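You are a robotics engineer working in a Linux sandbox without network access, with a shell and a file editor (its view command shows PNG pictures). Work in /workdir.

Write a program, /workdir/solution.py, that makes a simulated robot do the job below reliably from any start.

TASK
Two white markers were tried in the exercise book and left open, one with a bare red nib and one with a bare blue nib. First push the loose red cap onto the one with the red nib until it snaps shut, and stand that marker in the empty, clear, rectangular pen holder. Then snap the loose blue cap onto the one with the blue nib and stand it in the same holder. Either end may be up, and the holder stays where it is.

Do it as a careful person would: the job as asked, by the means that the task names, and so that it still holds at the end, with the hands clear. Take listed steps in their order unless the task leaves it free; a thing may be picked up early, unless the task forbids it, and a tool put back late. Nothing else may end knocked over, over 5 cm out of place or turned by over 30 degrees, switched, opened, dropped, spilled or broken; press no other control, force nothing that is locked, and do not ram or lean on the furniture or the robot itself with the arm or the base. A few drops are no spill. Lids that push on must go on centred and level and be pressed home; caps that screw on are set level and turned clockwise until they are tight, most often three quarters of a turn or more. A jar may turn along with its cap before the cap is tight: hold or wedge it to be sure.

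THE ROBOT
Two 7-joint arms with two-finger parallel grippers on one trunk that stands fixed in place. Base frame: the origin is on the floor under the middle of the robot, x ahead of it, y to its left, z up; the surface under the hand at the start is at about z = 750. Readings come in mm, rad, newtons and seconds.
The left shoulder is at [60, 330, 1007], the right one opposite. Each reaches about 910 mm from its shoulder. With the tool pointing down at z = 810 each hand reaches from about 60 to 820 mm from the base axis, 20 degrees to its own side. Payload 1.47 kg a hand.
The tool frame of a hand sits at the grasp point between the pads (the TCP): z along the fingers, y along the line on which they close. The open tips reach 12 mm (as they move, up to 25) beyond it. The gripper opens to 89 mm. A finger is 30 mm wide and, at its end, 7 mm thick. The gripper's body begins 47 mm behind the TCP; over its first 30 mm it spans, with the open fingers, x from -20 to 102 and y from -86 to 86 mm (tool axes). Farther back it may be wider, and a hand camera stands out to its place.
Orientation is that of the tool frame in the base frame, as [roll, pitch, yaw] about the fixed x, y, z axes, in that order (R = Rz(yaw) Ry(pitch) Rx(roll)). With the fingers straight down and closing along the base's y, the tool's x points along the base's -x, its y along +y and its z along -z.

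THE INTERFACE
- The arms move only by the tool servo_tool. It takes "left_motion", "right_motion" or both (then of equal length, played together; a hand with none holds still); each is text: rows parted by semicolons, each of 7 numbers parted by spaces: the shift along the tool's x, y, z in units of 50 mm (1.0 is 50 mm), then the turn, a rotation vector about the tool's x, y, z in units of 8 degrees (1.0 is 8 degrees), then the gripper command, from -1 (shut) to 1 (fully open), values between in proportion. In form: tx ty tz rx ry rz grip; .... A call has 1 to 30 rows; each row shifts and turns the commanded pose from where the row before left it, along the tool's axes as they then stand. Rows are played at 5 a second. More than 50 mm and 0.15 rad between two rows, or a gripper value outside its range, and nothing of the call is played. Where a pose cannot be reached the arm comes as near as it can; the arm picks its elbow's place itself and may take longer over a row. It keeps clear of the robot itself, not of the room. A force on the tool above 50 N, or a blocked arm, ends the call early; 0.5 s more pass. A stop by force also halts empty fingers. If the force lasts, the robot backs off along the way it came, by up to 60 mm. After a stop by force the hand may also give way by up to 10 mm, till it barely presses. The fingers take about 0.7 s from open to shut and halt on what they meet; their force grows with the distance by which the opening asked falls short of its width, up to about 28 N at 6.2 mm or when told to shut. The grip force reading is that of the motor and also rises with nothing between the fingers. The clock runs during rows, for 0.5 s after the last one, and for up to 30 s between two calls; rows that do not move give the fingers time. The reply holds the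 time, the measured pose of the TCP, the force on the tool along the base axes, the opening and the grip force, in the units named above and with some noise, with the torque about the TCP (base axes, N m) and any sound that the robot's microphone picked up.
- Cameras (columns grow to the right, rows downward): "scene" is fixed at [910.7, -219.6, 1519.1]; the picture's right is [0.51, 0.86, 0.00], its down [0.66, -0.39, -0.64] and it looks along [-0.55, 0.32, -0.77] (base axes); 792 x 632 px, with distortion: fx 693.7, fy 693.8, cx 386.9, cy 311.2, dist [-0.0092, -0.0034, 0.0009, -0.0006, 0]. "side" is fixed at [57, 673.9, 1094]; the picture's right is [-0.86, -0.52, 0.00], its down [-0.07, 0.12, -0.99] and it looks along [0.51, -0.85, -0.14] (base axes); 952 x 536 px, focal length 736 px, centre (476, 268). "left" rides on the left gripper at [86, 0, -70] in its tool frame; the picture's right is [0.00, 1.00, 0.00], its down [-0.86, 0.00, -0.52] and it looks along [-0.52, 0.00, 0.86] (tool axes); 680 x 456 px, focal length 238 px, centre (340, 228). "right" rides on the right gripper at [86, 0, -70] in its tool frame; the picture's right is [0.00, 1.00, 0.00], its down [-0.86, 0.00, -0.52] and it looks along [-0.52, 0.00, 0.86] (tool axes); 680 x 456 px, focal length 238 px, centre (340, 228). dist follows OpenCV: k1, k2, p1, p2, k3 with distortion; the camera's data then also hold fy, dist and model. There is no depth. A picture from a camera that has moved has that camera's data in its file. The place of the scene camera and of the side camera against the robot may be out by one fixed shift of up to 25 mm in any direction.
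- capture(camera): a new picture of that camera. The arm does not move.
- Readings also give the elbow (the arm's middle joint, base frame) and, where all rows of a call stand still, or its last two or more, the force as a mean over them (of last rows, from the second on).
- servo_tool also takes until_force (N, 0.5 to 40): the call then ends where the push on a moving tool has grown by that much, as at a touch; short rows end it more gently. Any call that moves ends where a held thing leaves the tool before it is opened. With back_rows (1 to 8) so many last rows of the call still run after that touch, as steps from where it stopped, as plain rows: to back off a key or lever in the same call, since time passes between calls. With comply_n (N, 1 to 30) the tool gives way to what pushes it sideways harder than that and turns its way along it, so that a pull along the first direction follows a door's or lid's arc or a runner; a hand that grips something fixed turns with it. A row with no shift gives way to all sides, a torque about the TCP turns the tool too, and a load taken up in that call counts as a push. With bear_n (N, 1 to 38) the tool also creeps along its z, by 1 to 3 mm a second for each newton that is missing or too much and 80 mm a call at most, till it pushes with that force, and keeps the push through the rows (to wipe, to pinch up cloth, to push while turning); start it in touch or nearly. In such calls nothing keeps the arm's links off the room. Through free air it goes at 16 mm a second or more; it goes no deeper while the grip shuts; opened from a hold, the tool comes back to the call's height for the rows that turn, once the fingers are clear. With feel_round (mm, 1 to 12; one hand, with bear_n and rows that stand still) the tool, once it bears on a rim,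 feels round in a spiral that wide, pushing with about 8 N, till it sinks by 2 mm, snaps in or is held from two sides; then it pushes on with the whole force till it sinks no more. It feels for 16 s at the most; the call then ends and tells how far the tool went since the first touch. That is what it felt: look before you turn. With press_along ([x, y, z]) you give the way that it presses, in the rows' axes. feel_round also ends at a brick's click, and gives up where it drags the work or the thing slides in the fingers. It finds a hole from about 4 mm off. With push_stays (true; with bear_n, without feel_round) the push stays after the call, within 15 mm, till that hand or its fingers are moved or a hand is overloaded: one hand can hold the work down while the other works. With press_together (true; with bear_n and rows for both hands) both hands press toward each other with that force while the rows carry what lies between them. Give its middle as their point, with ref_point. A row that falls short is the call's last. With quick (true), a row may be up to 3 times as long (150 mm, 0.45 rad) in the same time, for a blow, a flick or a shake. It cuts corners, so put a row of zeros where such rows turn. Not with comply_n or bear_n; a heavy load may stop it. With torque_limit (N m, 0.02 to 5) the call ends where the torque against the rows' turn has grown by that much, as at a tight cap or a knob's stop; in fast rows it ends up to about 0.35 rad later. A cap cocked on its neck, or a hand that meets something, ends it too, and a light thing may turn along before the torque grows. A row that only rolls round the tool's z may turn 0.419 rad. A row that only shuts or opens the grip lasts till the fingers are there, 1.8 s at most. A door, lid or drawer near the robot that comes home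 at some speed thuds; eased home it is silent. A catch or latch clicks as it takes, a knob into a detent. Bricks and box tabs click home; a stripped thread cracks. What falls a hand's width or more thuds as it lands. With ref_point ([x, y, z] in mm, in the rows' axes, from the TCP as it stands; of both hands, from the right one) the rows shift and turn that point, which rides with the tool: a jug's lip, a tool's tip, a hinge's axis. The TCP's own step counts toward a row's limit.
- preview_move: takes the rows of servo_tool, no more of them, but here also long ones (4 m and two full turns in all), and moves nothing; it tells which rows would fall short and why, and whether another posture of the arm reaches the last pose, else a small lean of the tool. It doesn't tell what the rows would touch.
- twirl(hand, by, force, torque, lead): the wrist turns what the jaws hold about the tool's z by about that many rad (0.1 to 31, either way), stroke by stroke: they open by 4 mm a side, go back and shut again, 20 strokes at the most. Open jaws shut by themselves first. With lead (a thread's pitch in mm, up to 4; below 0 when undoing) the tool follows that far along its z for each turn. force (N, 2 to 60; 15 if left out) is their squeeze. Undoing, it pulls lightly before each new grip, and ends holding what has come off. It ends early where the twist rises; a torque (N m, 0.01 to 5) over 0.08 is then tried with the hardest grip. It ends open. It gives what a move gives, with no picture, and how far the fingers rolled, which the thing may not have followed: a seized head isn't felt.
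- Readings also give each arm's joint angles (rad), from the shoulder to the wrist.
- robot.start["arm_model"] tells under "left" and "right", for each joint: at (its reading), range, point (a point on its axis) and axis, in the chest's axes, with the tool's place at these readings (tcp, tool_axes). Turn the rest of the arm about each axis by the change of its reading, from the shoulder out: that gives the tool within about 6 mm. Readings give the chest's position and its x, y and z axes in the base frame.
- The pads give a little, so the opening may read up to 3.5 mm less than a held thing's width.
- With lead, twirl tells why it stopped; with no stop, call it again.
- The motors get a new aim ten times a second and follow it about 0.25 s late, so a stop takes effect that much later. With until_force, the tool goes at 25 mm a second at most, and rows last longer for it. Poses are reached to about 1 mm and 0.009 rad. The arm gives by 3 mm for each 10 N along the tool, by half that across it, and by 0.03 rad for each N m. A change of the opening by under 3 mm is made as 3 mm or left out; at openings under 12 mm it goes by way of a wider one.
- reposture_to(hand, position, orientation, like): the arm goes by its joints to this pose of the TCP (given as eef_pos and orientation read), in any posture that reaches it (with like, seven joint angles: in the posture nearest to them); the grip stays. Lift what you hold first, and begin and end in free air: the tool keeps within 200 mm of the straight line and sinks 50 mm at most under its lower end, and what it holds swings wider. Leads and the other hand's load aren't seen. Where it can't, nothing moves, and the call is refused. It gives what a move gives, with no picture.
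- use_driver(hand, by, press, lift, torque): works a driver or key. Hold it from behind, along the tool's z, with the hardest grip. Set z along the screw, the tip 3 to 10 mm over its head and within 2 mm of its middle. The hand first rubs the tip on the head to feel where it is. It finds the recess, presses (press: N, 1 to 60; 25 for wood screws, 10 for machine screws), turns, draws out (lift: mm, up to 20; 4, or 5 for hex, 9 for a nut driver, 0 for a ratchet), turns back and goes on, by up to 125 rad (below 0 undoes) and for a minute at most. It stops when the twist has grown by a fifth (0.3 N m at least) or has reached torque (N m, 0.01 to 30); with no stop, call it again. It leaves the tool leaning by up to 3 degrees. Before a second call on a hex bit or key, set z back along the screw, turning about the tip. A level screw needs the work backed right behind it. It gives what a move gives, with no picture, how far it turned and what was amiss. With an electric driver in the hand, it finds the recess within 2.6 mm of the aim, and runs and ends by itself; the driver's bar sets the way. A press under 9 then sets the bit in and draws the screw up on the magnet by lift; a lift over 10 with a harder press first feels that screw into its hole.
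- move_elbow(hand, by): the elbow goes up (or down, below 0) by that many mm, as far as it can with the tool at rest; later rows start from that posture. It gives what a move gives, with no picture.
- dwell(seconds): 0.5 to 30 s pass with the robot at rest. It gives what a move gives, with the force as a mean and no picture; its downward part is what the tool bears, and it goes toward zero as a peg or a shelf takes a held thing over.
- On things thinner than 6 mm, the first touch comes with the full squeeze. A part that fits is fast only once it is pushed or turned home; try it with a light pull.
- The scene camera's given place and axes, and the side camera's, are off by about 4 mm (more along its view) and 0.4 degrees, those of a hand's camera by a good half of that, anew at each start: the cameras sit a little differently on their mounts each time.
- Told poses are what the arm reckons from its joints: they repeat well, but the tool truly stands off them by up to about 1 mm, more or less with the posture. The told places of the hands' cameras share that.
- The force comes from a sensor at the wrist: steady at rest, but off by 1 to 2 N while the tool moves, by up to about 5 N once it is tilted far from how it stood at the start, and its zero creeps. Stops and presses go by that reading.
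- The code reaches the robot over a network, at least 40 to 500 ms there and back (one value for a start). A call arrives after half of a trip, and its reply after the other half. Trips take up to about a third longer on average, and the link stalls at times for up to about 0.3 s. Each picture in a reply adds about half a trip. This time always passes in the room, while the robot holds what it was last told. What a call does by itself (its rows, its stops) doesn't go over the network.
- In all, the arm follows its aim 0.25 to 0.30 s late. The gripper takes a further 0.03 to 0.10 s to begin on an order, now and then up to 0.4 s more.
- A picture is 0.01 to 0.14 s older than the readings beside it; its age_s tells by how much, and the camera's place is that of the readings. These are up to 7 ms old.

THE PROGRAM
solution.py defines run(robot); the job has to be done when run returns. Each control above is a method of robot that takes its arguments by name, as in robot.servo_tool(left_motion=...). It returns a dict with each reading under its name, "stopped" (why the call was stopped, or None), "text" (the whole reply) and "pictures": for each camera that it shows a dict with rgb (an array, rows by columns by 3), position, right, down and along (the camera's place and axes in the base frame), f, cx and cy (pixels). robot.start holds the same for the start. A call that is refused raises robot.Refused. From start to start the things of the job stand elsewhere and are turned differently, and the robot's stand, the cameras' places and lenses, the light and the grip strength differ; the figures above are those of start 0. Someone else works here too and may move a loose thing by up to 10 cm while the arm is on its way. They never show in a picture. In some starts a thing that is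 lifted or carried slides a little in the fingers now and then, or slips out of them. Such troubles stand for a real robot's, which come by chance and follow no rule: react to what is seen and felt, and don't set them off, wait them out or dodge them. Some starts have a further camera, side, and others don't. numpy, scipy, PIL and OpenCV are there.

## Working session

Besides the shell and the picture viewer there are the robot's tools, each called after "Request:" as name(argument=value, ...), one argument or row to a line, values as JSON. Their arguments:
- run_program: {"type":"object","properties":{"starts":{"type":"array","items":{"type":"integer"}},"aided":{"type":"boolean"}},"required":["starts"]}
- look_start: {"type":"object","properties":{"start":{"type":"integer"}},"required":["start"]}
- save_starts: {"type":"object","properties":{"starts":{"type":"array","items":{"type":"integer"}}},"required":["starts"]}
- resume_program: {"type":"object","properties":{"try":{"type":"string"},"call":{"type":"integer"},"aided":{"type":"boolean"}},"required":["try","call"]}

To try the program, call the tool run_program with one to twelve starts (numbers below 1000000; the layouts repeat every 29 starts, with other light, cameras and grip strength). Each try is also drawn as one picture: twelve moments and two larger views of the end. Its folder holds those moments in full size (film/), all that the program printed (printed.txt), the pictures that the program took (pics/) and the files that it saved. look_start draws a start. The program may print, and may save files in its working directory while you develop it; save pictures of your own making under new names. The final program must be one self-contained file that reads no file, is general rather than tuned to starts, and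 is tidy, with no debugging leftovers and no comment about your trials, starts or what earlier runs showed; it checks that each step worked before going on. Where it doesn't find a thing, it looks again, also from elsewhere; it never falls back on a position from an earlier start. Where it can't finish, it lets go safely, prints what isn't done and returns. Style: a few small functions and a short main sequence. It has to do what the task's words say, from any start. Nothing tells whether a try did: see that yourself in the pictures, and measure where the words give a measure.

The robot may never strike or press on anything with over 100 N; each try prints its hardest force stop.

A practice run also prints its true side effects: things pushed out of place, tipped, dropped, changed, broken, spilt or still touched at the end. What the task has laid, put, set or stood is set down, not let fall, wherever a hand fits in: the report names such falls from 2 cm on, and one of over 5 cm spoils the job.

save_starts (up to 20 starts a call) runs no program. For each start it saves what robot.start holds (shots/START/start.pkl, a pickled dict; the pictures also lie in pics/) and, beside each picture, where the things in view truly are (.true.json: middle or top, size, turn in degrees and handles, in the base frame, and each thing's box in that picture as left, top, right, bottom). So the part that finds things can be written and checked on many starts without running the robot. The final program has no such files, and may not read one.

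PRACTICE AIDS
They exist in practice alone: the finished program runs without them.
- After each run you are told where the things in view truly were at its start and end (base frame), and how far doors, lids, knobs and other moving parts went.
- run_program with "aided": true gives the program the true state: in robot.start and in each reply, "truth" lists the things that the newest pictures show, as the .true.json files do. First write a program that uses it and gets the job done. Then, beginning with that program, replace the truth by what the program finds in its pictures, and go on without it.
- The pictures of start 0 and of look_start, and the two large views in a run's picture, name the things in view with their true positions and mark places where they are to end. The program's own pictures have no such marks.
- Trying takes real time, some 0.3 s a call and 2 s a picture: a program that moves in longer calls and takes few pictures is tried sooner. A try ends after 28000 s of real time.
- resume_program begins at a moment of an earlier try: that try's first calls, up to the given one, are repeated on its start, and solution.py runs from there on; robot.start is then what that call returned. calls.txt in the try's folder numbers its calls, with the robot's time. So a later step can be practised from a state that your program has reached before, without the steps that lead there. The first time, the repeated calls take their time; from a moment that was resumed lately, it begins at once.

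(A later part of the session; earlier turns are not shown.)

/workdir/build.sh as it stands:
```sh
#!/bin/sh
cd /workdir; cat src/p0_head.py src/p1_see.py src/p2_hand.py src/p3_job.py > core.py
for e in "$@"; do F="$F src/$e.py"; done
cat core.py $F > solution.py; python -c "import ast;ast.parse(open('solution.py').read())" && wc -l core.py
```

```bash
cd /workdir && cat src/p2_hand.py src/p3_job.py; cat src/dbg*
```

```text
# ---------------------------------------------------------------- moving

class Hand:
    """One arm with its gripper, its camera and the piece that it holds."""

    def __init__(self, robot, readings, side):
        self.robot, self.readings, self.side = robot, readings, side
        self.sign = 1 if side == "left" else -1
        self.shoulder = np.add(readings["arm_model"][side]["point"][0], readings["chest position"])
        picture = readings["pictures"][side]
        self.eye = (picture["position"] - self.pos) @ self.rot
        self.eye_axes = np.array([picture[key] for key in ("right", "down", "along")]) @ self.rot
        self.grip, self.heard, self.park_x = 1.0, "", 520
        self.piece = self.load = self.taken_at = None

    def read(self, name):
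        return np.array(self.readings[f"{self.side}_{name}"], float)

    @property
    def pos(self):
        return self.read("eef_pos")

    @property
    def rot(self):
        return Rotation.from_euler("xyz", self.read("orientation")).as_matrix()

    @property
    def yaw(self):
        return azimuth(self.rot[:, 1]) + 90

    @property
    def carried(self):
        return Rod(self.pos + self.rot @ self.load.foot, self.rot @ self.load.axis)

    def bearing(self, point):
        return azimuth(point - self.shoulder)

    def distance(self, point):
        return np.linalg.norm((point - self.shoulder)[:2])

    def points(self, pos, rot):
        """Points that fill the hand, its load and the underside of the forearm at a pose."""
        load = [along(self.load, s) for s in np.linspace(0, self.piece.length, 12)] if self.piece else []
        wrist = pos - 247 * rot[:, 2]
        arm, across = Rod(wrist, unit(self.shoulder - wrist)), heading(self.bearing(wrist) + 90)
        forearm = [along(arm, s) + side * across - 40 * UP for s in range(0, 200, 30) for side in (-50, 0, 50)]
        return np.vstack([pos + np.vstack([HAND, *load]) @ rot.T, forearm])

    def raised(self, pos, *rots):
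        """The place at or above pos from which nothing hangs below the safe height."""
        return pos + UP * max(0, *(SAFE - self.points(pos, rot)[:, 2].min() for rot in rots))

    def pose_for(self, rod, yaw):
        """The pose that stands the load at rod; the fingers never point upward for it."""
        tilt = np.degrees(np.arctan2(self.load.axis[0], -self.load.axis[2]))
        rot = posture(yaw, min(tilt, 90), up=rod.axis)
        return rod.foot - rot @ self.load.foot, rot

    def turns(self, pos, rot, count):
        """Orientations on the way to a pose, turning the way round that the wrist allows."""
        middle = self.bearing(self.pos) + self.sign * np.degrees(self.read("joint angles")[6]) / 2
        first = middle + wrap(self.yaw - middle)
        last = self.bearing(pos) + wrap(azimuth(rot[:, 1]) + 90 - self.bearing(pos))
        tipped = posture(first).T @ self.rot
        rest = Rotation.from_matrix(tipped.T @ posture(last).T @ rot).as_rotvec()
        count = max(count, int((np.radians(abs(last - first)) + np.linalg.norm(rest)) / 0.14) + 1)
        return [posture(first + (last - first) * t) @ tipped @ Rotation.from_rotvec(rest * t).as_matrix()
                for t in np.linspace(0, 1, count + 1)]

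    def rows(self, pos, rot, step):
        if self.spare_reach(pos, rot) < 0:
            raise Trouble(f"the {self.side} hand does not reach that far")
        rots = self.turns(pos, rot, int(np.linalg.norm(pos - self.pos) / step) + 1)
        shift = (pos - self.pos) / (len(rots) - 1)
        return [[*(shift @ a / 50), *(Rotation.from_matrix(a.T @ b).as_rotvec(degrees=True) / 8)]
                for a, b in zip(rots, rots[1:])]

    def motion(self, rows):
        return {f"{self.side}_motion": ";".join(" ".join(f"{v:.5f}" for v in (*row, self.grip)) for row in rows)}

    def spare_reach(self, pos, rot):
        """How much farther the arm could stretch at a pose."""
        wrist = pos - 247 * rot[:, 2] - self.shoulder
        return 646 - np.linalg.norm(wrist - 76 * unit(wrist - (wrist @ rot[:, 2]) * rot[:, 2]))

    def gets_to(self, pos, rot):
        rows = self.rows(pos, rot, 100)
        rows = rows if len(rows) <= 30 else np.add(rows[:len(rows) // 2 * 2:2], rows[1::2])
        return f"{self.side} hand would fall short" not in self.robot.preview_move(**self.motion(rows))

    def play(self, rows, **options):
        """Play rows; gives True if a touch that was asked for ended them."""
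        for first in range(0, len(rows), 30):
            reply = self.robot.servo_tool(**self.motion(rows[first:first + 30]), **options)
            self.readings.update(reply)
            self.heard += str(reply.get("heard", ""))
            self.check_load()
            if reply["stopped"] and options and "as was asked" in reply["stopped"]:
                return True
            if reply["stopped"]:
                raise Trouble(reply["stopped"])
        return False

    def check_load(self):
        if self.piece and self.read("opening") < 8:
            piece, self.piece = self.piece, None
            piece.place = Rod(at_height(self.pos, DESK), UP)
            raise Trouble(f"the {piece.name} slipped out of the {self.side} hand")

    def shift(self, step):
        self.play([[*(step @ self.rot / 50), 0, 0, 0]])

    def move(self, pos, rot=None):
        self.play(self.rows(pos, self.rot if rot is None else rot, 40) + [[0] * 6])

    def feel(self, pos, rot=None, step=5, force=6):
        """Move gently; gives True if something was touched on the way."""
        return self.play(self.rows(pos, self.rot if rot is None else rot, step), until_force=force)

    def approach(self, pos, rot=None):
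        if self.feel(pos, rot):
            raise Trouble(f"the {self.side} hand met something on its way")

    def travel(self, pos, rot):
        """Go up, across at the safe height and gently down to a pose."""
        rots = self.turns(pos, rot, 4)
        start, above = self.raised(self.pos, *rots), self.raised(pos, rot)
        if start[2] > self.pos[2] + 2:
            self.move(start)
        self.move(self.raised(pos, *rots), rot)
        if self.pos[2] > above[2] + 3:
            self.move(above, rot)
        if above[2] > pos[2]:
            if self.read("elbow")[2] < self.shoulder[2]:
                raise Trouble(f"the {self.side} elbow hangs too low to go down to the desk")
            self.approach(pos, rot)

    def park(self):
        self.travel(np.array([self.park_x, self.sign * 330, SAFE + 45]), posture(-self.sign * 60))

    def jaws(self, opening):
        self.grip = opening / 44.5 - 1
        self.play([[0] * 6])

    def grab(self, piece, rod):
        """Shut the jaws on a piece, which they bring into their middle plane."""
        self.jaws(0)
        if not 10 < self.read("opening") < 22:
            self.jaws(GAP)
            raise Trouble(f"the {self.side} hand did not get hold of the {piece.name}")
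        self.load = Rod((rod.foot - self.pos) @ self.rot * (1, 0, 1), unit(rod.axis @ self.rot * (1, 0, 1)))
        self.piece, self.taken_at, piece.place = piece, (self.pos, self.rot), None

    def release(self):
        self.piece = None
        self.jaws(GAP)

    def press(self, way):
        """Push on in small steps, giving way sideways, until a snap is heard; then back off."""
        unloaded, gone = self.read("wrist_force"), 0
        with suppress(Trouble):     # the jolt of the snap may trip the force stop
            while "snap" not in self.heard and gone < 35:
                force = self.read("wrist_force") - unloaded
                if -force @ way > 44:
                    break
                gone += 0.9
                self.shift(0.9 * way + 0.12 * (force - (force @ way) * way))
        self.shift(-(gone + 15) * way)

    def picture(self):
        return self.robot.capture(camera=self.side)["pictures"][self.side]

    def look(self):
        return View(self.picture(), self.pos + self.rot @ self.eye, self.eye_axes @ self.rot.T)

    def hover(self, point):
        """Bring the camera straight over a point, or as near as the arm reaches."""
        yaw = self.bearing(point)
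        reach = np.clip(self.distance(point) - 57, 280, 690)
        if not self.piece:
            self.jaws(89)
        self.travel(at_height(self.shoulder + reach * heading(yaw), SAFE + 45), posture(yaw, 20))

    def refit(self, views):
        """Correct how the load sits in the jaws from both cameras' views; gives the change."""
        before, pos, rot, piece = self.carried, self.pos, self.rot, self.piece
        for view in views:
            near = np.copysign([piece.radius - 1, piece.radius + 8], (view.eye - pos) @ rot[:, 1])
            view.hide(pos + np.array(list(product((-16, 16), near, (-40, 25)))) @ rot.T)

        def slid(p):
            axis = Rotation.from_rotvec(2 * p[2] * rot[:, 1], degrees=True).apply(before.axis)
            return Rod(along(before, piece.mark) + rot @ (p[0], 0, p[1]) - piece.mark * axis, axis)

        def score(p):
            rod = slid(p)
            seen = sum(weight * view.contrast(layer, outline, rod)
                       for view in views for weight, layer, outline in piece.parts)
            return seen / len(views) - 0.002 * np.linalg.norm(p)

        shifts = range(-15, 16, 3)
        best, slide = climb(score, max(product(shifts, shifts, range(-15, 16, 5)), key=score), (1.5, 1.5, 1.5))
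        if best < 0.35:
            raise Trouble(f"the {piece.name} is not seen in the {self.side} hand")
        rod = slid(slide)
        self.load = Rod((rod.foot - pos) @ rot, rod.axis @ rot)
        return np.linalg.norm(slide)


# ---------------------------------------------------------------- the job

def grip_standing(cap, yaw, tilt):
    """The pose that takes a standing cap with the fingertips 14 mm above its mouth."""
    rot = posture(yaw, tilt, up=cap.axis)
    height = 14 + 11 * np.cos(np.radians(tilt)) + 15 * abs(np.sin(np.radians(tilt)))
    return along(cap, height) - 14 * rot[:, 2], rot


def grips(piece, rod):
    """Ways to take a piece from the desk, as (cost, pos, rot)."""
    if rod.axis[2] > 0.5:
        for yaw, tilt in product(range(-180, 180, 15), (0, 15, -15, 30, -30)):
            yield abs(tilt) / 7 + abs(yaw) / 60, *grip_standing(rod, yaw, tilt)
        return
    tilts = (-30,) if piece.is_cap else (0, 8, 16)
    for (rank, spot), tilt, roll, skew in product(enumerate(piece.grips), tilts, (0, 7, -7), (0, 10, -10)):
        rot = posture(azimuth(rod.axis) + skew, tilt, roll)
        pos = along(rod, spot) - 18 * rot[:, 2]
        pos[2] = DESK + 1.5 - (HAND @ rot[2]).min()
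        yield rank / 2 + abs(tilt) / 3 + abs(roll) / 2 + abs(skew) / 2, pos, rot


class Job:
    """What is known of the desk, and the steps of the work."""

    def __init__(self, robot):
        readings = dict(robot.start)
        self.hands = [Hand(robot, readings, side) for side in ("right", "left")]
        self.steady, self.capper = self.hands
        self.pens = [Pen(colour, **outlines) for colour, outlines in OUTLINES.items()]
        self.holder = Holder()
        self.bare = []          # free spots of the desk
        self.filled = []        # where caps stand out of the holder, from its foot
        self.chosen = []        # poses that were tried for the pen in hand

    def survey(self, robot):
        """Look over the desk with both hands, after gauging their cameras."""
        views = []
        for hand in self.hands:
            hand.park()
        for hand in self.hands:
            hand.hover(np.array([540, hand.sign * 100, DESK]))
            hand.eye = camera_place([robot.start["pictures"][hand.side], hand.picture()], hand.eye, hand.eye_axes)
            views.append(hand.look())
            hand.park()
        for thing in [self.holder] + [piece for pen in self.pens for piece in (pen.marker, pen.cap)]:
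            score, place = best_of(guess for view in views for guess in thing.guesses(view))
            if score > 0.7 * thing.sure:
                thing.place = place
        grid = np.mgrid[320:700:20, -300:301:20, DESK:DESK + 1].reshape(3, -1).T
        self.bare = grid[views[0].bare(grid) | views[1].bare(grid)]
        for hand in self.hands:
            hand.park_x = min(self.bare[:, 0], default=400) + 140

    def find(self, thing):
        """Look where a thing was last, then all over the desk, until it is seen from close by."""
        spots = [np.array([x, y, DESK]) for x in (520, 400, 650) for y in (0, 200, -200)]
        for spot in ([self.middle(thing, thing.place)] if thing.place else []) + spots:
            for _ in range(2):
                score, place = best_of(thing.guesses(self.look_at(spot)))
                if score < 0.6 * thing.sure:
                    break
                looked_at, spot = spot, self.middle(thing, place)
                if score > thing.sure and np.linalg.norm(spot - looked_at) < 70:
                    thing.place = place
                    return place
        raise Trouble(f"the {thing.name} is not found")

    @staticmethod
    def middle(thing, place):
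        return at_height(along(place, thing.length / 2) if isinstance(place, Rod) else place.foot, DESK)

    def look_at(self, spot):
        """A view from above by the handier hand; the other keeps out of its way."""
        hand, other = sorted(self.hands, key=lambda h: h.distance(spot) + 300 * bool(h.piece))
        self.clear_away(other)
        hand.hover(spot)
        return hand.look()

    @staticmethod
    def clear_away(hand):
        if hand.sign * hand.pos[1] < 320 or hand.pos[2] < SAFE:
            hand.park()

    def room(self, points, but=None):
        """The least distance from these points to the holder and to the pieces."""
        box, points = self.holder.place, np.asarray(points)
        local = np.abs((points - box.foot) @ np.column_stack([heading(box.yaw), heading(box.yaw + 90)]))
        outside = np.column_stack([local - HOLDER_HALF, points[:, 2] - HOLDER_RIM])
        room = np.linalg.norm(np.maximum(outside, 0), axis=1).min()
        rods = [(piece.place, piece.length) for pen in self.pens for piece in (pen.marker, pen.cap, pen.whole)
                if piece.place and piece is not but]
        rods += [(Rod(box.foot + top - 40 * UP, UP), 60) for top in self.filled]
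        for rod, length in rods:
            nearest = along(rod, np.clip((points - rod.foot) @ rod.axis, 0, length)[:, None])
            room = min(room, np.linalg.norm(points - nearest, axis=1).min() - 9)
        return room

    def choose(self, hand, options, wanted, but=None):
        """Of (cost, pos, rot) options, the cheapest reachable pose with about `wanted` mm of room."""
        rated = []
        for cost, pos, rot in options:
            twist = wrap(azimuth(rot[:, 1]) + 90 - hand.bearing(pos))
            ways_out = hand.raised(pos, rot), pos - 60 * rot[:, 2]
            if abs(twist) < 171 and min(hand.spare_reach(point, rot) for point in ways_out) > 14:
                room = self.room(hand.points(pos, rot), but)
                tried = sum(np.linalg.norm(pos - p) < 30 and np.linalg.norm(rot - r) < 0.2 for p, r in self.chosen)
                if room > wanted / 8:
                    rated.append((cost + 12 * tried - min(room, wanted), pos, rot))
        for _, pos, rot in sorted(rated, key=lambda option: option[0])[:20]:
            if hand.gets_to(hand.raised(pos, rot), rot):
                self.chosen.append((pos, rot))
                return pos, rot
        raise Trouble(f"the {hand.side} hand has no room")

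    def pick(self, hand, piece):
        """Take a piece from where it was found, after a last look from just above it."""
        rod = piece.place
        self.clear_away(next(other for other in self.hands if other is not hand))
        pos, rot = self.choose(hand, grips(piece, rod), 14, piece)
        hand.jaws(GAP)
        hand.travel(pos + 35 * UP, rot)
        sightings = [guess for guess in piece.guesses(hand.look()) if guess[0] > piece.sure]
        _, seen = best_of((score, seen) for score, seen in sightings or [(0, rod)]
                          if seen.axis @ rod.axis > 0.98 and np.linalg.norm(seen.foot - rod.foot) < 12)
        if not seen:
            raise Trouble(f"the {piece.name} is no longer where it was")
        shift = along(seen, piece.grips[0]) - along(rod, piece.grips[0])
        hand.approach(pos + shift + 30 * UP)
        hand.approach(pos + shift, rot)
        hand.grab(piece, seen)

    def stand_up(self, hand):
        """Stand the hand's load on a free spot of the desk that the other hand reaches too."""
        options = []
        for spot, turn in product(self.bare, range(36, 85, 12)):
            pos, rot = hand.pose_for(Rod(spot + 2 * UP, UP), hand.bearing(spot) - hand.sign * turn)
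            cost = np.hypot(spot[0] - hand.park_x, spot[1]) / 20 + (turn - 64) ** 2 / 40
            if self.capper.distance(spot) < 610 and hand.distance(pos - 247 * rot[:, 2]) > 345:
                options.append((cost - min(self.room([spot + 120 * UP]), 60) / 2, pos, rot))
        pos, rot = self.choose(hand, options, 50)
        hand.travel(pos + 18 * UP, rot)
        if not hand.feel(pos - 18 * UP, step=1.5, force=4):
            raise Trouble(f"the {hand.piece.name} did not touch the desk")
        return at_height(hand.carried.foot, DESK)

    def fetch_marker(self, pen):
        """Share out the work between the hands and pick the marker up."""
        piece, goal = (pen.whole, self.holder) if pen.snapped else (pen.marker, pen.cap)
        spot = self.middle(piece, self.find(piece))
        if goal.place and not self.capper.piece:
            self.steady, self.capper = min((self.hands, self.hands[::-1]), key=lambda pair: max(
                pair[0].distance(spot), pair[1].distance(goal.place.foot) - 120 * pen.snapped))
        self.pick(self.steady, piece)

    def fetch_cap(self, cap):
        """Pick the cap up, after standing it on its mouth if it lies on its side."""
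        if self.find(cap).axis[2] < 0.5:
            self.pick(self.capper, cap)
            cap.place = Rod(self.stand_up(self.capper), UP)
            self.capper.release()
            if self.find(cap).axis[2] < 0.5:
                raise Trouble(f"the {cap.name} fell over")
        self.pick(self.capper, cap)

    def put_cap_on(self, pen, yaw):
        """Line the cap up with the nib, slide it on and press it home."""
        steady, capper = self.steady, self.capper
        for _ in range(3):
            marker = steady.carried
            beside = along(marker, pen.marker.length + 22) - 15 * heading(yaw)
            capper.travel(*capper.pose_for(Rod(beside, marker.axis), yaw))
            views = capper.look(), steady.look()
            if max(steady.refit(views), capper.refit(views)) < 5:
                break
        marker = steady.carried
        capper.move(*capper.pose_for(Rod(along(marker, pen.marker.length + 8), marker.axis), yaw))
        capper.heard = ""
        capper.feel(*capper.pose_for(Rod(along(marker, pen.seat - 8), marker.axis), yaw), step=1.5, force=8)
        if (capper.carried.foot - marker.foot) @ marker.axis > pen.seat + 9:
            raise Trouble(f"the {pen.cap.name} does not slide over the nib")
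        top = along(capper.carried, pen.cap.length)
        capper.release()
        capper.move(capper.pos + 42 * marker.axis)
        if "snap" not in capper.heard:
            capper.move(top + 40 * marker.axis, posture(yaw, up=marker.axis))
            capper.jaws(0)
            capper.feel(top + 15 * marker.axis, step=1.5, force=5)
            capper.press(-marker.axis)
        if "snap" in capper.heard:
            pen.snapped, steady.piece = True, pen.whole

    def hand_over(self, pen, yaw):
        """Take the standing marker by its cap; a cap that has not snapped is taken off again."""
        steady, capper = self.steady, self.capper
        marker = steady.carried
        cap = Rod(along(marker, pen.seat), marker.axis)
        tilt = np.clip((capper.distance(self.holder.place.foot) - 500) / 5, 15, 45)
        pos, rot = grip_standing(cap, yaw, tilt)
        capper.jaws(GAP)
        capper.travel(pos + 40 * marker.axis, rot)
        capper.approach(pos)
        if not pen.snapped:
            capper.grab(pen.cap, cap)
            capper.approach(pos + 40 * marker.axis)
            raise Trouble(f"the {pen.cap.name} did not snap shut")
        capper.grab(pen.whole, marker)
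        steady.release()
        steady.move(steady.pos - 60 * steady.rot[:, 2])

    def slot(self):
        """Where in the holder the next marker stands, and how it leans into its corner."""
        box = self.holder.place
        away = -self.filled[0] if self.filled else box.foot - self.capper.shoulder
        end, side = (np.copysign(1, away @ heading(a)) * heading(a) for a in (box.yaw, box.yaw + 90))
        return box.foot + 20 * end, unit(99 * UP + 10 * end + 14 * side)

    def stand_in_holder(self, pen):
        """Lower the marker to the holder's floor, lean it into a corner and let go."""
        capper, watcher = self.capper, self.steady
        foot, _ = self.slot()
        over = Rod(at_height(foot, SAFE), UP)
        _, rot = self.choose(capper, [(abs(turn) / 10, *capper.pose_for(over, capper.bearing(foot) + turn))
                                      for turn in range(-60, 61, 15)], 8)
        self.clear_away(watcher)
        capper.travel(*capper.pose_for(over, azimuth(rot[:, 1]) + 90))
        yaw = watcher.bearing(foot) - watcher.sign * 50
        watcher.jaws(89)
        watcher.travel(at_height(foot - 160 * heading(yaw), SAFE + 60), posture(yaw, 70))
        views = capper.look(), watcher.look()
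        capper.refit(views)
        score, box = best_of(guess for view in views for guess in self.holder.guesses(view))
        if score < 0.7 * self.holder.sure or np.linalg.norm(box.foot - self.holder.place.foot) > 25:
            raise Trouble("the holder is no longer where it was")
        self.holder.place = box
        (foot, lean), yaw = self.slot(), capper.yaw
        capper.move(*capper.pose_for(Rod(at_height(foot, SAFE), UP), yaw))
        capper.approach(*capper.pose_for(Rod(foot + 35 * UP, UP), yaw))
        if not capper.feel(*capper.pose_for(Rod(foot - 12 * UP, UP), yaw), step=1.5, force=3):
            raise Trouble(f"the {pen.whole.name} did not reach the holder's floor")
        capper.feel(*capper.pose_for(Rod(capper.carried.foot + 2 * UP, lean), yaw), step=2, force=4)
        capper.release()
        capper.move(capper.pos + 50 * lean)
        pen.whole.place = Rod(foot, UP)

    def in_holder(self, pen):
        """Where this pen's cap is seen standing out of the holder, from its foot; None if it is not."""
        foot = self.find(self.holder).foot
        view = self.look_at(foot)
        tops = [top - foot for top in view.patches(pen.cap.colour, DESK + pen.whole.mark, pen.cap.area)]
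        return next((top for top in tops if np.linalg.norm(top[:2]) < 70), None)

    def attempt(self, pen):
        """Carry the work on one pen on from wherever it stands."""
        self.find(self.holder)
        if self.capper.piece is not pen.whole:
            if not self.steady.piece:
                self.fetch_marker(pen)
            if not pen.snapped and not self.capper.piece:
                self.fetch_cap(pen.cap)
            self.clear_away(self.capper)
            self.steady.check_load()
            self.stand_up(self.steady)
            yaw = self.steady.yaw + self.steady.sign * 120
            if not pen.snapped:
                self.put_cap_on(pen, yaw)
            self.hand_over(pen, yaw)
        self.stand_in_holder(pen)

    def withdraw(self):
        for hand in (self.capper, self.steady):
            for _ in range(2):
                try:
                    hand.check_load()
                    self.clear_away(hand)
                except Trouble as trouble:
                    print(trouble)

    def finish(self, pen):
        """Cap one marker and stand it in the holder; gives True once it is seen there."""
        self.chosen = []
        for _ in range(7):
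            try:
                top = self.in_holder(pen) if pen.snapped and not any(h.piece for h in self.hands) else None
                if top is not None:
                    pen.whole.place = None
                    self.filled.append(top)
                    return True
                self.attempt(pen)
            except Trouble as trouble:
                print(trouble)
            self.withdraw()
        return False

    def let_go(self):
        """Set whatever is still held down where it was taken, and get the hands clear."""
        for hand in self.hands:
            try:
                if hand.piece:
                    pos, rot = hand.taken_at
                    hand.travel(pos + 20 * UP, rot)
                    hand.feel(pos - 2 * UP, step=2, force=4)
                    hand.release()
                self.clear_away(hand)
            except Trouble as trouble:
                print(trouble)


def run(robot):
    job = Job(robot)
    job.survey(robot)
    for number, pen in enumerate(job.pens):
        if not job.finish(pen):
            for rest in job.pens[number:]:
                print(f"Not done: the {rest.marker.name} is not capped and standing in the holder.")
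            break
    job.let_go()


# ================= debug wrapper
import builtins, pickle, traceback
np.set_printoptions(precision=1,suppress=True,linewidth=200)
def print(*a):
    with open('log.txt','a') as f: builtins.print(*a,file=f)
TR={}; CNT=[0]; CALLS=[0]; RB=[None]
TN={'red marker':'red whiteboard marker','blue marker':'blue big-tank marker','red cap':'red whiteboard marker cap','blue cap':'blue big-tank marker cap','capped red marker':'red whiteboard marker','capped blue marker':'blue big-tank marker','pen holder':'pen holder'}
class Wrap:
    def __init__(s,r): s.r=r; s.start=r.start; s.Refused=r.Refused; s.clock=0
    def __getattr__(s,k):
        def f(**kw):
            out=getattr(s.r,k)(**kw); CALLS[0]+=1; s.clock=out.get('clock',s.clock)
            for t in out.get('truth',[]): TR[t['name']]=t
            if k=='servo_tool' and (out.get('heard') or (out['stopped'] and 'as was asked' not in out['stopped'])): print('    !',s.clock,out.get('heard'),out['stopped'])
            if k=='preview_move' and any('fall short' in q for q in out): print('    preview',[str(v)[:150] for q,v in out.items() if 'fall short' in q])
            return out
        return f
def terr(piece,rod):
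    t=TR.get(TN[piece.name])
    if not t or rod is None: return ''
    if isinstance(rod,Box): return 'err %s %.0f'%((rod.foot-t['centre'])[:2],wrap(2*(rod.yaw-t['yaw']))/2)
    L=piece.length if 'capped' not in piece.name else (141 if 'red' in piece.name else 120)
    return 'err %s tilt %.0f/%s yaw %.0f/%s'%(along(rod,L/2)-t['centre'],np.degrees(np.arccos(np.clip(rod.axis[2],-1,1))),t['tilt'],azimuth(rod.axis),t['yaw'])
def hook(cls,name,after):
    old=getattr(cls,name)
    def new(self,*a,**k):
        r=old(self,*a,**k); after(self,r,*a,**k); return r
    setattr(cls,name,new)
_pic=Hand.picture
def picture(self):
    p=_pic(self); self.last=p; return p
Hand.picture=picture
def _look(self,v):
    CNT[0]+=1; v.n=CNT[0]; import sys; who=sys._getframe(2).f_code.co_name
    pickle.dump(dict(pic=self.last,eye=v.eye,axes=v.axes,T=dict(TR),side=self.side,pos=self.pos,rot=self.rot,hands=[(h.pos,h.rot,h.piece and h.piece.name,h.load and tuple(h.load)) for h in JOB[0].hands]),open('v%02d_%s_%s.pkl'%(v.n,self.side[0],who.strip('<>')),'wb'))
hook(Hand,'look',_look)
_best=best_of
def best_of(g):
    g=sorted(g,key=lambda x:-x[0]); print('      v%d'%CNT[0],' '.join('%.2f'%x[0] for x in g[:3])); return _best(g)
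hook(Job,'find',lambda s,r,t:print('  found',t.name,r.foot,terr(t,r)))
def _ch(s,r,h,o,w,b=None): print('  chose',h.side,r[0],Rotation.from_matrix(r[1]).as_euler('ZXY',degrees=True),'room %.0f'%s.room(h.points(*r),b))
hook(Job,'choose',_ch)
hook(Hand,'grab',lambda s,r,p,rod:print('  grab',s.side,p.name,s.read('opening'),terr(p,rod),'t',RB[0].clock,'call',CALLS[0]))
_climb=climb; LC=[None]
def climb(*a):
    LC[0]=_climb(*a); return LC[0]
hook(Hand,'refit',lambda s,r,v:print('  refit',s.piece.name,'v%d score %.2f'%(v[0].n,LC[0][0]),LC[0][1],terr(s.piece,s.carried)))
def _mv(s,r,pos,rot=None):
    e=np.linalg.norm(s.pos-pos); a=0 if rot is None else np.degrees(Rotation.from_matrix(s.rot.T@rot).magnitude())
    if e>4 or a>2: print('    short',s.side,pos,s.pos-pos,'%.1f'%a,np.round(s.read('joint angles'),2).tolist())
hook(Hand,'move',_mv)
def _feel(s,r,pos,rot=None,step=5,force=6):
    if r or step<5: print('  feel',s.side,r,'left',s.pos-pos,'foot',s.carried.foot if s.piece else '','F',s.read('wrist_force'))
    elif np.linalg.norm(s.pos-pos)>3: print('    short feel',s.side,s.pos-pos,np.round(s.read('joint angles'),2).tolist())
hook(Hand,'feel',_feel)
FS=[]
hook(Hand,'shift',lambda s,r,w:FS.append(s.read('wrist_force')))
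def _pr(s,r,w): print('  press','snap' in s.heard,len(FS),*FS[-4:],s.pos); FS.clear()
hook(Hand,'press',_pr)
hook(Job,'in_holder',lambda s,r,p:print('  in holder',r,[TR.get(TN[p.whole.name],{}).get(k) for k in('centre','tilt')],'t',RB[0].clock))
JOB=[None]
def _init(s,r,robot): JOB[0]=s
hook(Job,'__init__',_init)
_run=run
def run(robot):
    RB[0]=Wrap(robot)
    try: _run(RB[0])
    except Exception: print(traceback.format_exc())
    print('END t',RB[0].clock,'calls',CALLS[0])
```

```bash
cd /workdir && ./build.sh dbg && ls runs | tail -5
```

```text
793 core.py
016_start18
016_start24
016_start6
017_start18
018_start11
```

Request:
run_program(
  starts=[6,16,21,4,5,3],
  aided=true,
)

```text
start 6: the program ran to its end; ended at 246 s after 110 calls; force stops 0; side effects: red board marker is still touched; picture: runs/019_start6/film.png
truly, at the start (base frame, mm): red whiteboard marker middle [520.0, -191.0, 758.0], turned 117.0 degrees; pen holder middle [525.0, -70.0, 801.0], turned 126.0 degrees; blue big-tank marker middle [433.0, -120.0, 759.0], turned 86.0 degrees; blue big-tank marker cap middle [430.0, 119.0, 769.0], turned -90.0 degrees; red whiteboard marker cap middle [550.0, 150.0, 768.0], turned -90.0 degrees; scale tare key middle [673.0, 285.0, 766.0], slid to -0.0 (shut 0.0, open 2.0)
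truly, at the end (base frame, mm): red whiteboard marker middle [524.0, -191.0, 777.0], turned -8.0 degrees; pen holder middle [525.0, -70.0, 801.0], turned 126.0 degrees; blue big-tank marker middle [433.0, -120.0, 759.0], turned 86.0 degrees; scale tare key middle [673.0, 285.0, 766.0], slid to -0.0 (shut 0.0, open 2.0); red whiteboard marker cap middle [551.0, 149.0, 768.0], turned -88.0 degrees; scale power key middle [688.0, 396.0, 766.0], slid to -0.0 (shut 0.0, open 2.0); exercise book's right page middle [757.0, -90.0, 754.0], its own corners [[644.0, -35.0, 752.0], [661.0, -171.0, 754.0], [870.0, -145.0, 753.0], [852.0, -8.0, 752.0]], 100% lying open; exercise book middle [757.0, -91.0, 752.0], turned -83.0 degrees; blue big-tank marker cap middle [430.0, 119.0, 769.0], turned -90.0 degrees; desk scale middle [756.0, 329.0, 759.0], turned -98.0 degrees; exercise book cover middle [740.0, 47.0, 752.0], turned to 0.0 degrees (shut 180.0, open 0.0); exercise book's left page middle [739.0, 49.0, 754.0], its own corners [[627.0, 104.0, 753.0], [644.0, -33.0, 752.0], [852.0, -6.0, 752.0], [835.0, 130.0, 756.0]], 100% lying open; charging pad middle [650.0, -535.0, 754.0], turned -90.0 degrees; red permanent marker cap middle [878.0, -109.0, 759.0], turned -76.0 degrees; red permanent marker middle [884.0, -165.0, 758.0], turned -76.0 degrees; game controller middle [862.0, -287.0, 768.0], turned -90.0 degrees
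truly, parts that move: scale tare key slides from 0 (shut) to 2 (open) mm: -0 at the start, -0 to -0 on the way, -0 at the end; controller pairing button slides from 0 (shut) to 2 (open) mm: -0 at the start, -0 to -0 on the way, -0 at the end; thumb stick turns from 0 (shut) to 20 (open) degrees: 0 at the start, 0 to 0 on the way, 0 at the end; scale power key slides from 0 (shut) to 2 (open) mm: -0 at the start, -0 to -0 on the way, -0 at the end; exercise book cover turns from 180 (shut) to 0 (open) degrees: 0 at the start, 0 to 0 on the way, 0 at the end

start 16: the program ran to its end; ended at 528 s after 240 calls; force stops 0; side effects: none; picture: runs/019_start16/film.png
truly, at the start (base frame, mm): red whiteboard marker middle [570.0, -191.0, 758.0], turned 117.0 degrees; pen holder middle [564.0, -83.0, 801.0], turned 32.0 degrees; blue big-tank marker middle [483.0, -120.0, 759.0], turned 86.0 degrees; blue big-tank marker cap middle [480.0, 119.0, 769.0], turned -90.0 degrees; red whiteboard marker cap middle [600.0, 150.0, 768.0], turned -90.0 degrees
truly, at the end (base frame, mm): red whiteboard marker middle [594.0, -79.0, 824.0], turned -97.0 degrees; pen holder middle [564.0, -83.0, 801.0], turned 32.0 degrees; blue big-tank marker middle [482.0, -119.0, 759.0], turned 167.0 degrees; red whiteboard marker cap middle [606.0, -82.0, 886.0], turned -122.0 degrees; scale tare key middle [723.0, 285.0, 766.0], slid to -0.0 (shut 0.0, open 2.0); scale power key middle [738.0, 396.0, 766.0], slid to -0.0 (shut 0.0, open 2.0); blue big-tank marker cap middle [480.0, 120.0, 769.0], turned -91.0 degrees; right desk drawer middle [579.0, -220.0, 652.0], slid to 0.0 (shut 0.0, open 320.0); charging pad middle [700.0, -535.0, 754.0], turned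 -90.0 degrees; desk scale middle [806.0, 329.0, 759.0], turned -98.0 degrees; exercise book's right page middle [807.0, -90.0, 754.0], its own corners [[694.0, -35.0, 752.0], [711.0, -171.0, 754.0], [920.0, -145.0, 753.0], [902.0, -8.0, 752.0]], 100% lying open; exercise book middle [807.0, -91.0, 752.0], turned -83.0 degrees; charging pad lead middle [800.0, -579.0, 752.0]; exercise book's left page middle [789.0, 49.0, 754.0], its own corners [[677.0, 104.0, 753.0], [694.0, -33.0, 752.0], [902.0, -6.0, 752.0], [885.0, 130.0, 756.0]], 100% lying open; exercise book cover middle [790.0, 47.0, 752.0], turned to 0.0 degrees (shut 180.0, open 0.0); game controller middle [912.0, -287.0, 768.0], turned -90.0 degrees
truly, parts that move: right desk drawer slides from 0 (shut) to 320 (open) mm: 0 at the start, 0 to 0 on the way, 0 at the end; scale tare key slides from 0 (shut) to 2 (open) mm: -0 at the start, -0 to -0 on the way, -0 at the end; scale power key slides from 0 (shut) to 2 (open) mm: -0 at the start, -0 to -0 on the way, -0 at the end; left desk drawer slides from 0 (shut) to 320 (open) mm: 0 at the start, 0 to 0 on the way, 0 at the end; exercise book cover turns from 180 (shut) to 0 (open) degrees: 0 at the start, 0 to 0 on the way, 0 at the end; controller back button slides from 0 (shut) to 2 (open) mm: -0 at the start, -0 to -0 on the way, -0 at the end; controller pairing button slides from 0 (shut) to 2 (open) mm: -0 at the start, -0 to -0 on the way, -0 at the end

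start 21: the program ran to its end; ended at 243 s after 114 calls; force stops 0; side effects: none; picture: runs/019_start21/film.png
truly, at the start (base frame, mm): red whiteboard marker middle [520.0, -191.0, 758.0], turned 117.0 degrees; pen holder middle [558.0, -26.0, 801.0], turned 45.0 degrees; blue big-tank marker middle [433.0, -120.0, 759.0], turned 86.0 degrees; blue big-tank marker cap middle [430.0, 119.0, 769.0], turned -90.0 degrees; red whiteboard marker cap middle [550.0, 150.0, 768.0], turned -90.0 degrees
truly, at the end (base frame, mm): red whiteboard marker middle [520.0, -191.0, 758.0], turned 173.0 degrees; pen holder middle [558.0, -26.0, 801.0], turned 45.0 degrees; blue big-tank marker middle [433.0, -120.0, 759.0], turned 86.0 degrees; scale tare key middle [673.0, 285.0, 766.0], slid to -0.0 (shut 0.0, open 2.0); red whiteboard marker cap middle [551.0, 150.0, 768.0], turned -89.0 degrees; blue big-tank marker cap middle [430.0, 119.0, 769.0], turned -90.0 degrees; desk scale middle [756.0, 329.0, 759.0], turned -98.0 degrees; charging pad middle [650.0, -535.0, 754.0], turned -90.0 degrees; exercise book's right page middle [757.0, -90.0, 754.0], its own corners [[644.0, -35.0, 752.0], [661.0, -171.0, 754.0], [870.0, -145.0, 753.0], [852.0, -8.0, 752.0]], 100% lying open; exercise book middle [757.0, -91.0, 752.0], turned -83.0 degrees; charging pad lead middle [750.0, -579.0, 752.0]; game controller middle [862.0, -287.0, 768.0], turned -90.0 degrees; exercise book's left page middle [739.0, 49.0, 754.0], its own corners [[627.0, 104.0, 753.0], [644.0, -33.0, 752.0], [852.0, -6.0, 752.0], [835.0, 130.0, 756.0]], 100% lying open; exercise book cover middle [740.0, 47.0, 752.0], turned to 0.0 degrees (shut 180.0, open 0.0)
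truly, parts that move: scale tare key slides from 0 (shut) to 2 (open) mm: -0 at the start, -0 to -0 on the way, -0 at the end; scale power key slides from 0 (shut) to 2 (open) mm: -0 at the start, -0 to -0 on the way, -0 at the end; exercise book cover turns from 180 (shut) to 0 (open) degrees: 0 at the start, 0 to 0 on the way, 0 at the end

start 4: the program ran to its end; ended at 496 s after 262 calls; force stops 0; side effects: none; picture: runs/019_start4/film.png
truly, at the start (base frame, mm): red whiteboard marker middle [570.0, -241.0, 758.0], turned 117.0 degrees; pen holder middle [548.0, -2.0, 801.0], turned -107.0 degrees; blue big-tank marker middle [483.0, -170.0, 759.0], turned 86.0 degrees; blue big-tank marker cap middle [480.0, 69.0, 769.0], turned -90.0 degrees; red whiteboard marker cap middle [600.0, 100.0, 768.0], turned -90.0 degrees
truly, at the end (base frame, mm): red whiteboard marker middle [550.0, -29.0, 823.0], turned -98.0 degrees; pen holder middle [548.0, 0.0, 801.0], turned -108.0 degrees; blue big-tank marker middle [547.0, 28.0, 814.0], turned -94.0 degrees; scale power key middle [738.0, 346.0, 766.0], slid to -0.0 (shut 0.0, open 2.0); scale tare key middle [723.0, 235.0, 766.0], slid to -0.0 (shut 0.0, open 2.0); red whiteboard marker cap middle [559.0, -42.0, 885.0], turned -172.0 degrees; blue big-tank marker cap middle [542.0, 35.0, 866.0], turned -136.0 degrees; right desk drawer middle [579.0, -270.0, 652.0], slid to 0.0 (shut 0.0, open 320.0); desk scale middle [806.0, 279.0, 759.0], turned -98.0 degrees; charging pad middle [700.0, -585.0, 754.0], turned -90.0 degrees; exercise book's right page middle [807.0, -140.0, 754.0], its own corners [[694.0, -85.0, 752.0], [711.0, -221.0, 754.0], [920.0, -195.0, 753.0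], [902.0, -58.0, 752.0]], 100% lying open; exercise book middle [807.0, -141.0, 752.0], turned -83.0 degrees; small whiteboard middle [750.0, 610.0, 753.0], turned -87.0 degrees; game controller middle [912.0, -337.0, 768.0], turned -90.0 degrees; charging pad lead middle [800.0, -629.0, 752.0]; thumb stick middle [956.0, -324.0, 793.0], turned to 0.0 degrees (shut 0.0, open 20.0)
truly, parts that move: right desk drawer slides from 0 (shut) to 320 (open) mm: 0 at the start, 0 to 0 on the way, 0 at the end; scale power key slides from 0 (shut) to 2 (open) mm: -0 at the start, -0 to -0 on the way, -0 at the end; scale tare key slides from 0 (shut) to 2 (open) mm: -0 at the start, -0 to -0 on the way, -0 at the end; left desk drawer slides from 0 (shut) to 320 (open) mm: 0 at the start, 0 to 0 on the way, 0 at the end; exercise book cover turns from 180 (shut) to 0 (open) degrees: 0 at the start, 0 to 0 on the way, 0 at the end; thumb stick turns from 0 (shut) to 20 (open) degrees: 0 at the start, 0 to 0 on the way, 0 at the end

start 5: the program ran to its end; ended at 361 s after 196 calls; force stops 0; side effects: none; picture: runs/019_start5/film.png
truly, at the start (base frame, mm): red whiteboard marker middle [570.0, -241.0, 758.0], turned 117.0 degrees; pen holder middle [611.0, 17.0, 801.0], turned -6.0 degrees; blue big-tank marker middle [483.0, -170.0, 759.0], turned 86.0 degrees; blue big-tank marker cap middle [480.0, 69.0, 769.0], turned -90.0 degrees; red whiteboard marker cap middle [600.0, 100.0, 768.0], turned -90.0 degrees
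truly, at the end (base frame, mm): red whiteboard marker middle [636.0, 5.0, 823.0], turned -91.0 degrees; pen holder middle [610.0, 17.0, 801.0], turned -6.0 degrees; blue big-tank marker middle [585.0, 29.0, 814.0], turned -90.0 degrees; scale power key middle [738.0, 346.0, 766.0], slid to -0.0 (shut 0.0, open 2.0); scale tare key middle [723.0, 235.0, 766.0], slid to -0.0 (shut 0.0, open 2.0); blue big-tank marker cap middle [581.0, 37.0, 865.0], turned -122.0 degrees; desk scale middle [806.0, 279.0, 759.0], turned -98.0 degrees; red whiteboard marker cap middle [643.0, -11.0, 884.0], turned 150.0 degrees; charging pad middle [700.0, -585.0, 754.0], turned -90.0 degrees; exercise book's right page middle [807.0, -140.0, 754.0], its own corners [[694.0, -85.0, 752.0], [711.0, -221.0, 754.0], [920.0, -195.0, 753.0], [902.0, -58.0, 752.0]], 100% lying open; exercise book middle [807.0, -141.0, 752.0], turned -83.0 degrees; small whiteboard middle [750.0, 610.0, 753.0], turned -87.0 degrees; game controller middle [912.0, -337.0, 768.0], turned -90.0 degrees; charging pad lead middle [800.0, -629.0, 752.0]
truly, parts that move: right desk drawer slides from 0 (shut) to 320 (open) mm: 0 at the start, 0 to 0 on the way, 0 at the end; scale power key slides from 0 (shut) to 2 (open) mm: -0 at the start, -0 to -0 on the way, -0 at the end; scale tare key slides from 0 (shut) to 2 (open) mm: -0 at the start, -0 to -0 on the way, -0 at the end; left desk drawer slides from 0 (shut) to 320 (open) mm: 0 at the start, 0 to 0 on the way, 0 at the end; exercise book cover turns from 180 (shut) to 0 (open) degrees: 0 at the start, 0 to 0 on the way, 0 at the end

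start 3: the program ran to its end; ended at 381 s after 212 calls; force stops 0; side effects: none; picture: runs/019_start3/film.png
truly, at the start (base frame, mm): red whiteboard marker middle [620.0, -191.0, 758.0], turned 117.0 degrees; pen holder middle [657.0, 85.0, 801.0], turned 90.0 degrees; blue big-tank marker middle [533.0, -120.0, 759.0], turned 86.0 degrees; blue big-tank marker cap middle [530.0, 119.0, 769.0], turned -90.0 degrees
truly, at the end (base frame, mm): red whiteboard marker middle [666.0, 59.0, 823.0], turned -60.0 degrees; pen holder middle [655.0, 87.0, 801.0], turned 91.0 degrees; blue big-tank marker middle [646.0, 113.0, 814.0], turned -81.0 degrees; blue big-tank marker cap middle [638.0, 118.0, 865.0], turned -140.0 degrees; scale tare key middle [773.0, 285.0, 766.0], slid to -0.0 (shut 0.0, open 2.0); scale power key middle [788.0, 396.0, 766.0], slid to -0.0 (shut 0.0, open 2.0); red whiteboard marker cap middle [680.0, 52.0, 885.0], turned -34.0 degrees; desk scale middle [856.0, 329.0, 759.0], turned -98.0 degrees; charging pad middle [750.0, -535.0, 754.0], turned -90.0 degrees; exercise book's right page middle [857.0, -90.0, 754.0], its own corners [[744.0, -35.0, 752.0], [761.0, -171.0, 754.0], [970.0, -145.0, 753.0], [952.0, -8.0, 752.0]], 100% lying open; exercise book middle [857.0, -91.0, 752.0], turned -83.0 degrees; charging pad lead middle [850.0, -579.0, 752.0]; controller back button middle [978.0, -287.0, 786.0], slid to -0.0 (shut 0.0, open 2.0); exercise book's left page middle [839.0, 49.0, 754.0], its own corners [[727.0, 104.0, 753.0], [744.0, -33.0, 752.0], [952.0, -6.0, 752.0], [935.0, 130.0, 756.0]], 100% lying open; game controller middle [962.0, -287.0, 768.0], turned -90.0 degrees; exercise book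 cover middle [840.0, 47.0, 752.0], turned to 0.0 degrees (shut 180.0, open 0.0)
truly, parts that move: right desk drawer slides from 0 (shut) to 320 (open) mm: 0 at the start, 0 to 0 on the way, 0 at the end; scale tare key slides from 0 (shut) to 2 (open) mm: -0 at the start, -0 to -0 on the way, -0 at the end; scale power key slides from 0 (shut) to 2 (open) mm: -0 at the start, -0 to -0 on the way, -0 at the end; left desk drawer slides from 0 (shut) to 320 (open) mm: 0 at the start, 0 to 0 on the way, 0 at the end; exercise book cover turns from 180 (shut) to 0 (open) degrees: 0 at the start, 0 to 0 on the way, 0 at the end; controller back button slides from 0 (shut) to 2 (open) mm: -0 at the start, -0 to -0 on the way, -0 at the end; controller pairing button slides from 0 (shut) to 2 (open) mm: -0 at the start, -0 to -0 on the way, -0 at the end
```

```bash
cd /workdir && for s in 6 21; do echo == $s; cut -c1-260 runs/019_start$s/log.txt | grep -v '^      v'; done
```

```text
== 6
  found pen holder [525.1 -69.6 750. ] err [0.1 0.4] 0
  found red marker [ 589.1 -199.3  758. ] err [-0.8  0.6  0. ] tilt 90/90 yaw 173/117.0
  chose right [ 490.9 -186.9  776.5] [ -7.3   0.  180. ] room 13
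  grab right red marker 15.6 err [-1.7  0.4  0. ] tilt 90/90 yaw 173/-93.0 t 53.7 call 27
  found red cap [550.3 149.8 750. ] err [ 0.3 -0.2  0. ] tilt 0/0 yaw 0/-90.0
  chose left [550.3 149.8 789. ] [-180.    0.  180.] room 95
  grab left red cap 14.8 err [ 1.2 -0.1  0. ] tilt 0/0 yaw 0/-90.0 t 79.1 call 41
  chose right [ 364.6 -158.   851. ] [-75.6   0.  -90. ] room 55
the right elbow hangs too low to go down to the desk
  found pen holder [526.1 -70.  750. ] err [1.1 0. ] 0
  chose right [ 362.8 -198.4  851. ] [-81.4   0.  -90. ] room 62
the right elbow hangs too low to go down to the desk
  found pen holder [526. -70. 750.] err [1. 0.] 0
  chose right [ 367.4 -177.1  851. ] [-66.4   0.  -90. ] room 60
the right elbow hangs too low to go down to the desk
  found pen holder [525.6 -70.  750. ] err [0.6 0. ] 0
  chose right [363.2 -98.3 851. ] [-80.2   0.  -90. ] room 38
the right elbow hangs too low to go down to the desk
  found pen holder [525.2 -69.6 750. ] err [0.2 0.4] 0
  chose right [ 365.6 -217.7  851. ] [-72.6   0.  -90. ] room 65
the right elbow hangs too low to go down to the desk
  found pen holder [525.8 -69.6 750. ] err [0.8 0.4] 0
  chose right [ 364.6 -158.   851. ] [-75.6   0.  -90. ] room 55
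the right elbow hangs too low to go down to the desk
  found pen holder [525.2 -69.6 750. ] err [0.2 0.4] 0
  chose right [ 362.8 -198.4  851. ] [-81.4   0.  -90. ] room 62
the right elbow hangs too low to go down to the desk
Not done: the red marker is not capped and standing in the holder.
Not done: the blue marker is not capped and standing in the holder.
  feel right True left [-1.3  1.2  3.5] foot [ 587.2 -198.2  782.9] F [-0.1  0.2 -0.4]
the right hand met something on its way
  feel left False left [ 0.7 -1.   2.1] foot [552.  148.9 750.1] F [-0.8  0.   3.4]
END t 246.1 calls 110
== 21
  found pen holder [557.  -25.5 750. ] err [-1.   0.5] 0
  found red marker [ 589.4 -199.4  758. ] err [-0.5  0.8  0. ] tilt 90/90 yaw 172/117.0
  chose right [ 497.2 -187.2  776.5] [ -7.5   0.  180. ] room 44
  grab right red marker 15.5 err [-1.3 -0.1  0. ] tilt 90/90 yaw 172/-96.0 t 51.9 call 27
  found red cap [550.4 148.8 750. ] err [ 0.4 -1.2  0. ] tilt 0/0 yaw 0/-90.0
  chose left [550.4 148.8 789. ] [-180.    0.  180.] room 56
  grab left red cap 14.8 err [ 1.7 -0.6  0. ] tilt 0/0 yaw 0/-90.0 t 76.4 call 41
  chose right [ 364.5 -157.8  845.8] [-75.7   0.  -90. ] room 51
the right elbow hangs too low to go down to the desk
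  found pen holder [557.4 -26.1 750. ] err [-0.6 -0.1] 0
  chose right [ 362.7 -198.1  845.8] [-81.4   0.  -90. ] room 62
the right elbow hangs too low to go down to the desk
  found pen holder [557.2 -25.6 750. ] err [-0.8  0.4] 0
  chose right [ 479.6 -118.3  845.8] [-91.3   0.  -90. ] room 36
the right elbow hangs too low to go down to the desk
  found pen holder [557.2 -25.4 750. ] err [-0.8  0.6] -0
  chose right [ 483.4 -118.   845.8] [-79.3   0.  -90. ] room 37
the right elbow hangs too low to go down to the desk
  found pen holder [557.2 -25.6 750. ] err [-0.8  0.4] -0
  chose right [ 367.3 -176.8  845.8] [-66.5   0.  -90. ] room 56
the right elbow hangs too low to go down to the desk
  found pen holder [557.2 -25.4 750. ] err [-0.8  0.6] 0
  chose right [ 365.5 -217.5  845.8] [-72.6   0.  -90. ] room 65
the right elbow hangs too low to go down to the desk
  found pen holder [557.8 -25.8 750. ] err [-0.2  0.2] -0
  chose right [ 364.5 -157.8  845.8] [-75.7   0.  -90. ] room 51
the right elbow hangs too low to go down to the desk
Not done: the red marker is not capped and standing in the holder.
Not done: the blue marker is not capped and standing in the holder.
  feel right True left [-0.2 -0.1  1.9] foot [ 588.4 -200.3  758.2] F [-0.2  0.1  0.6]
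  feel left True left [ 0.6 -0.3  2. ] foot [552.4 149.  750. ] F [ 0.  -0.1  0.7]
END t 243.3 calls 114
```

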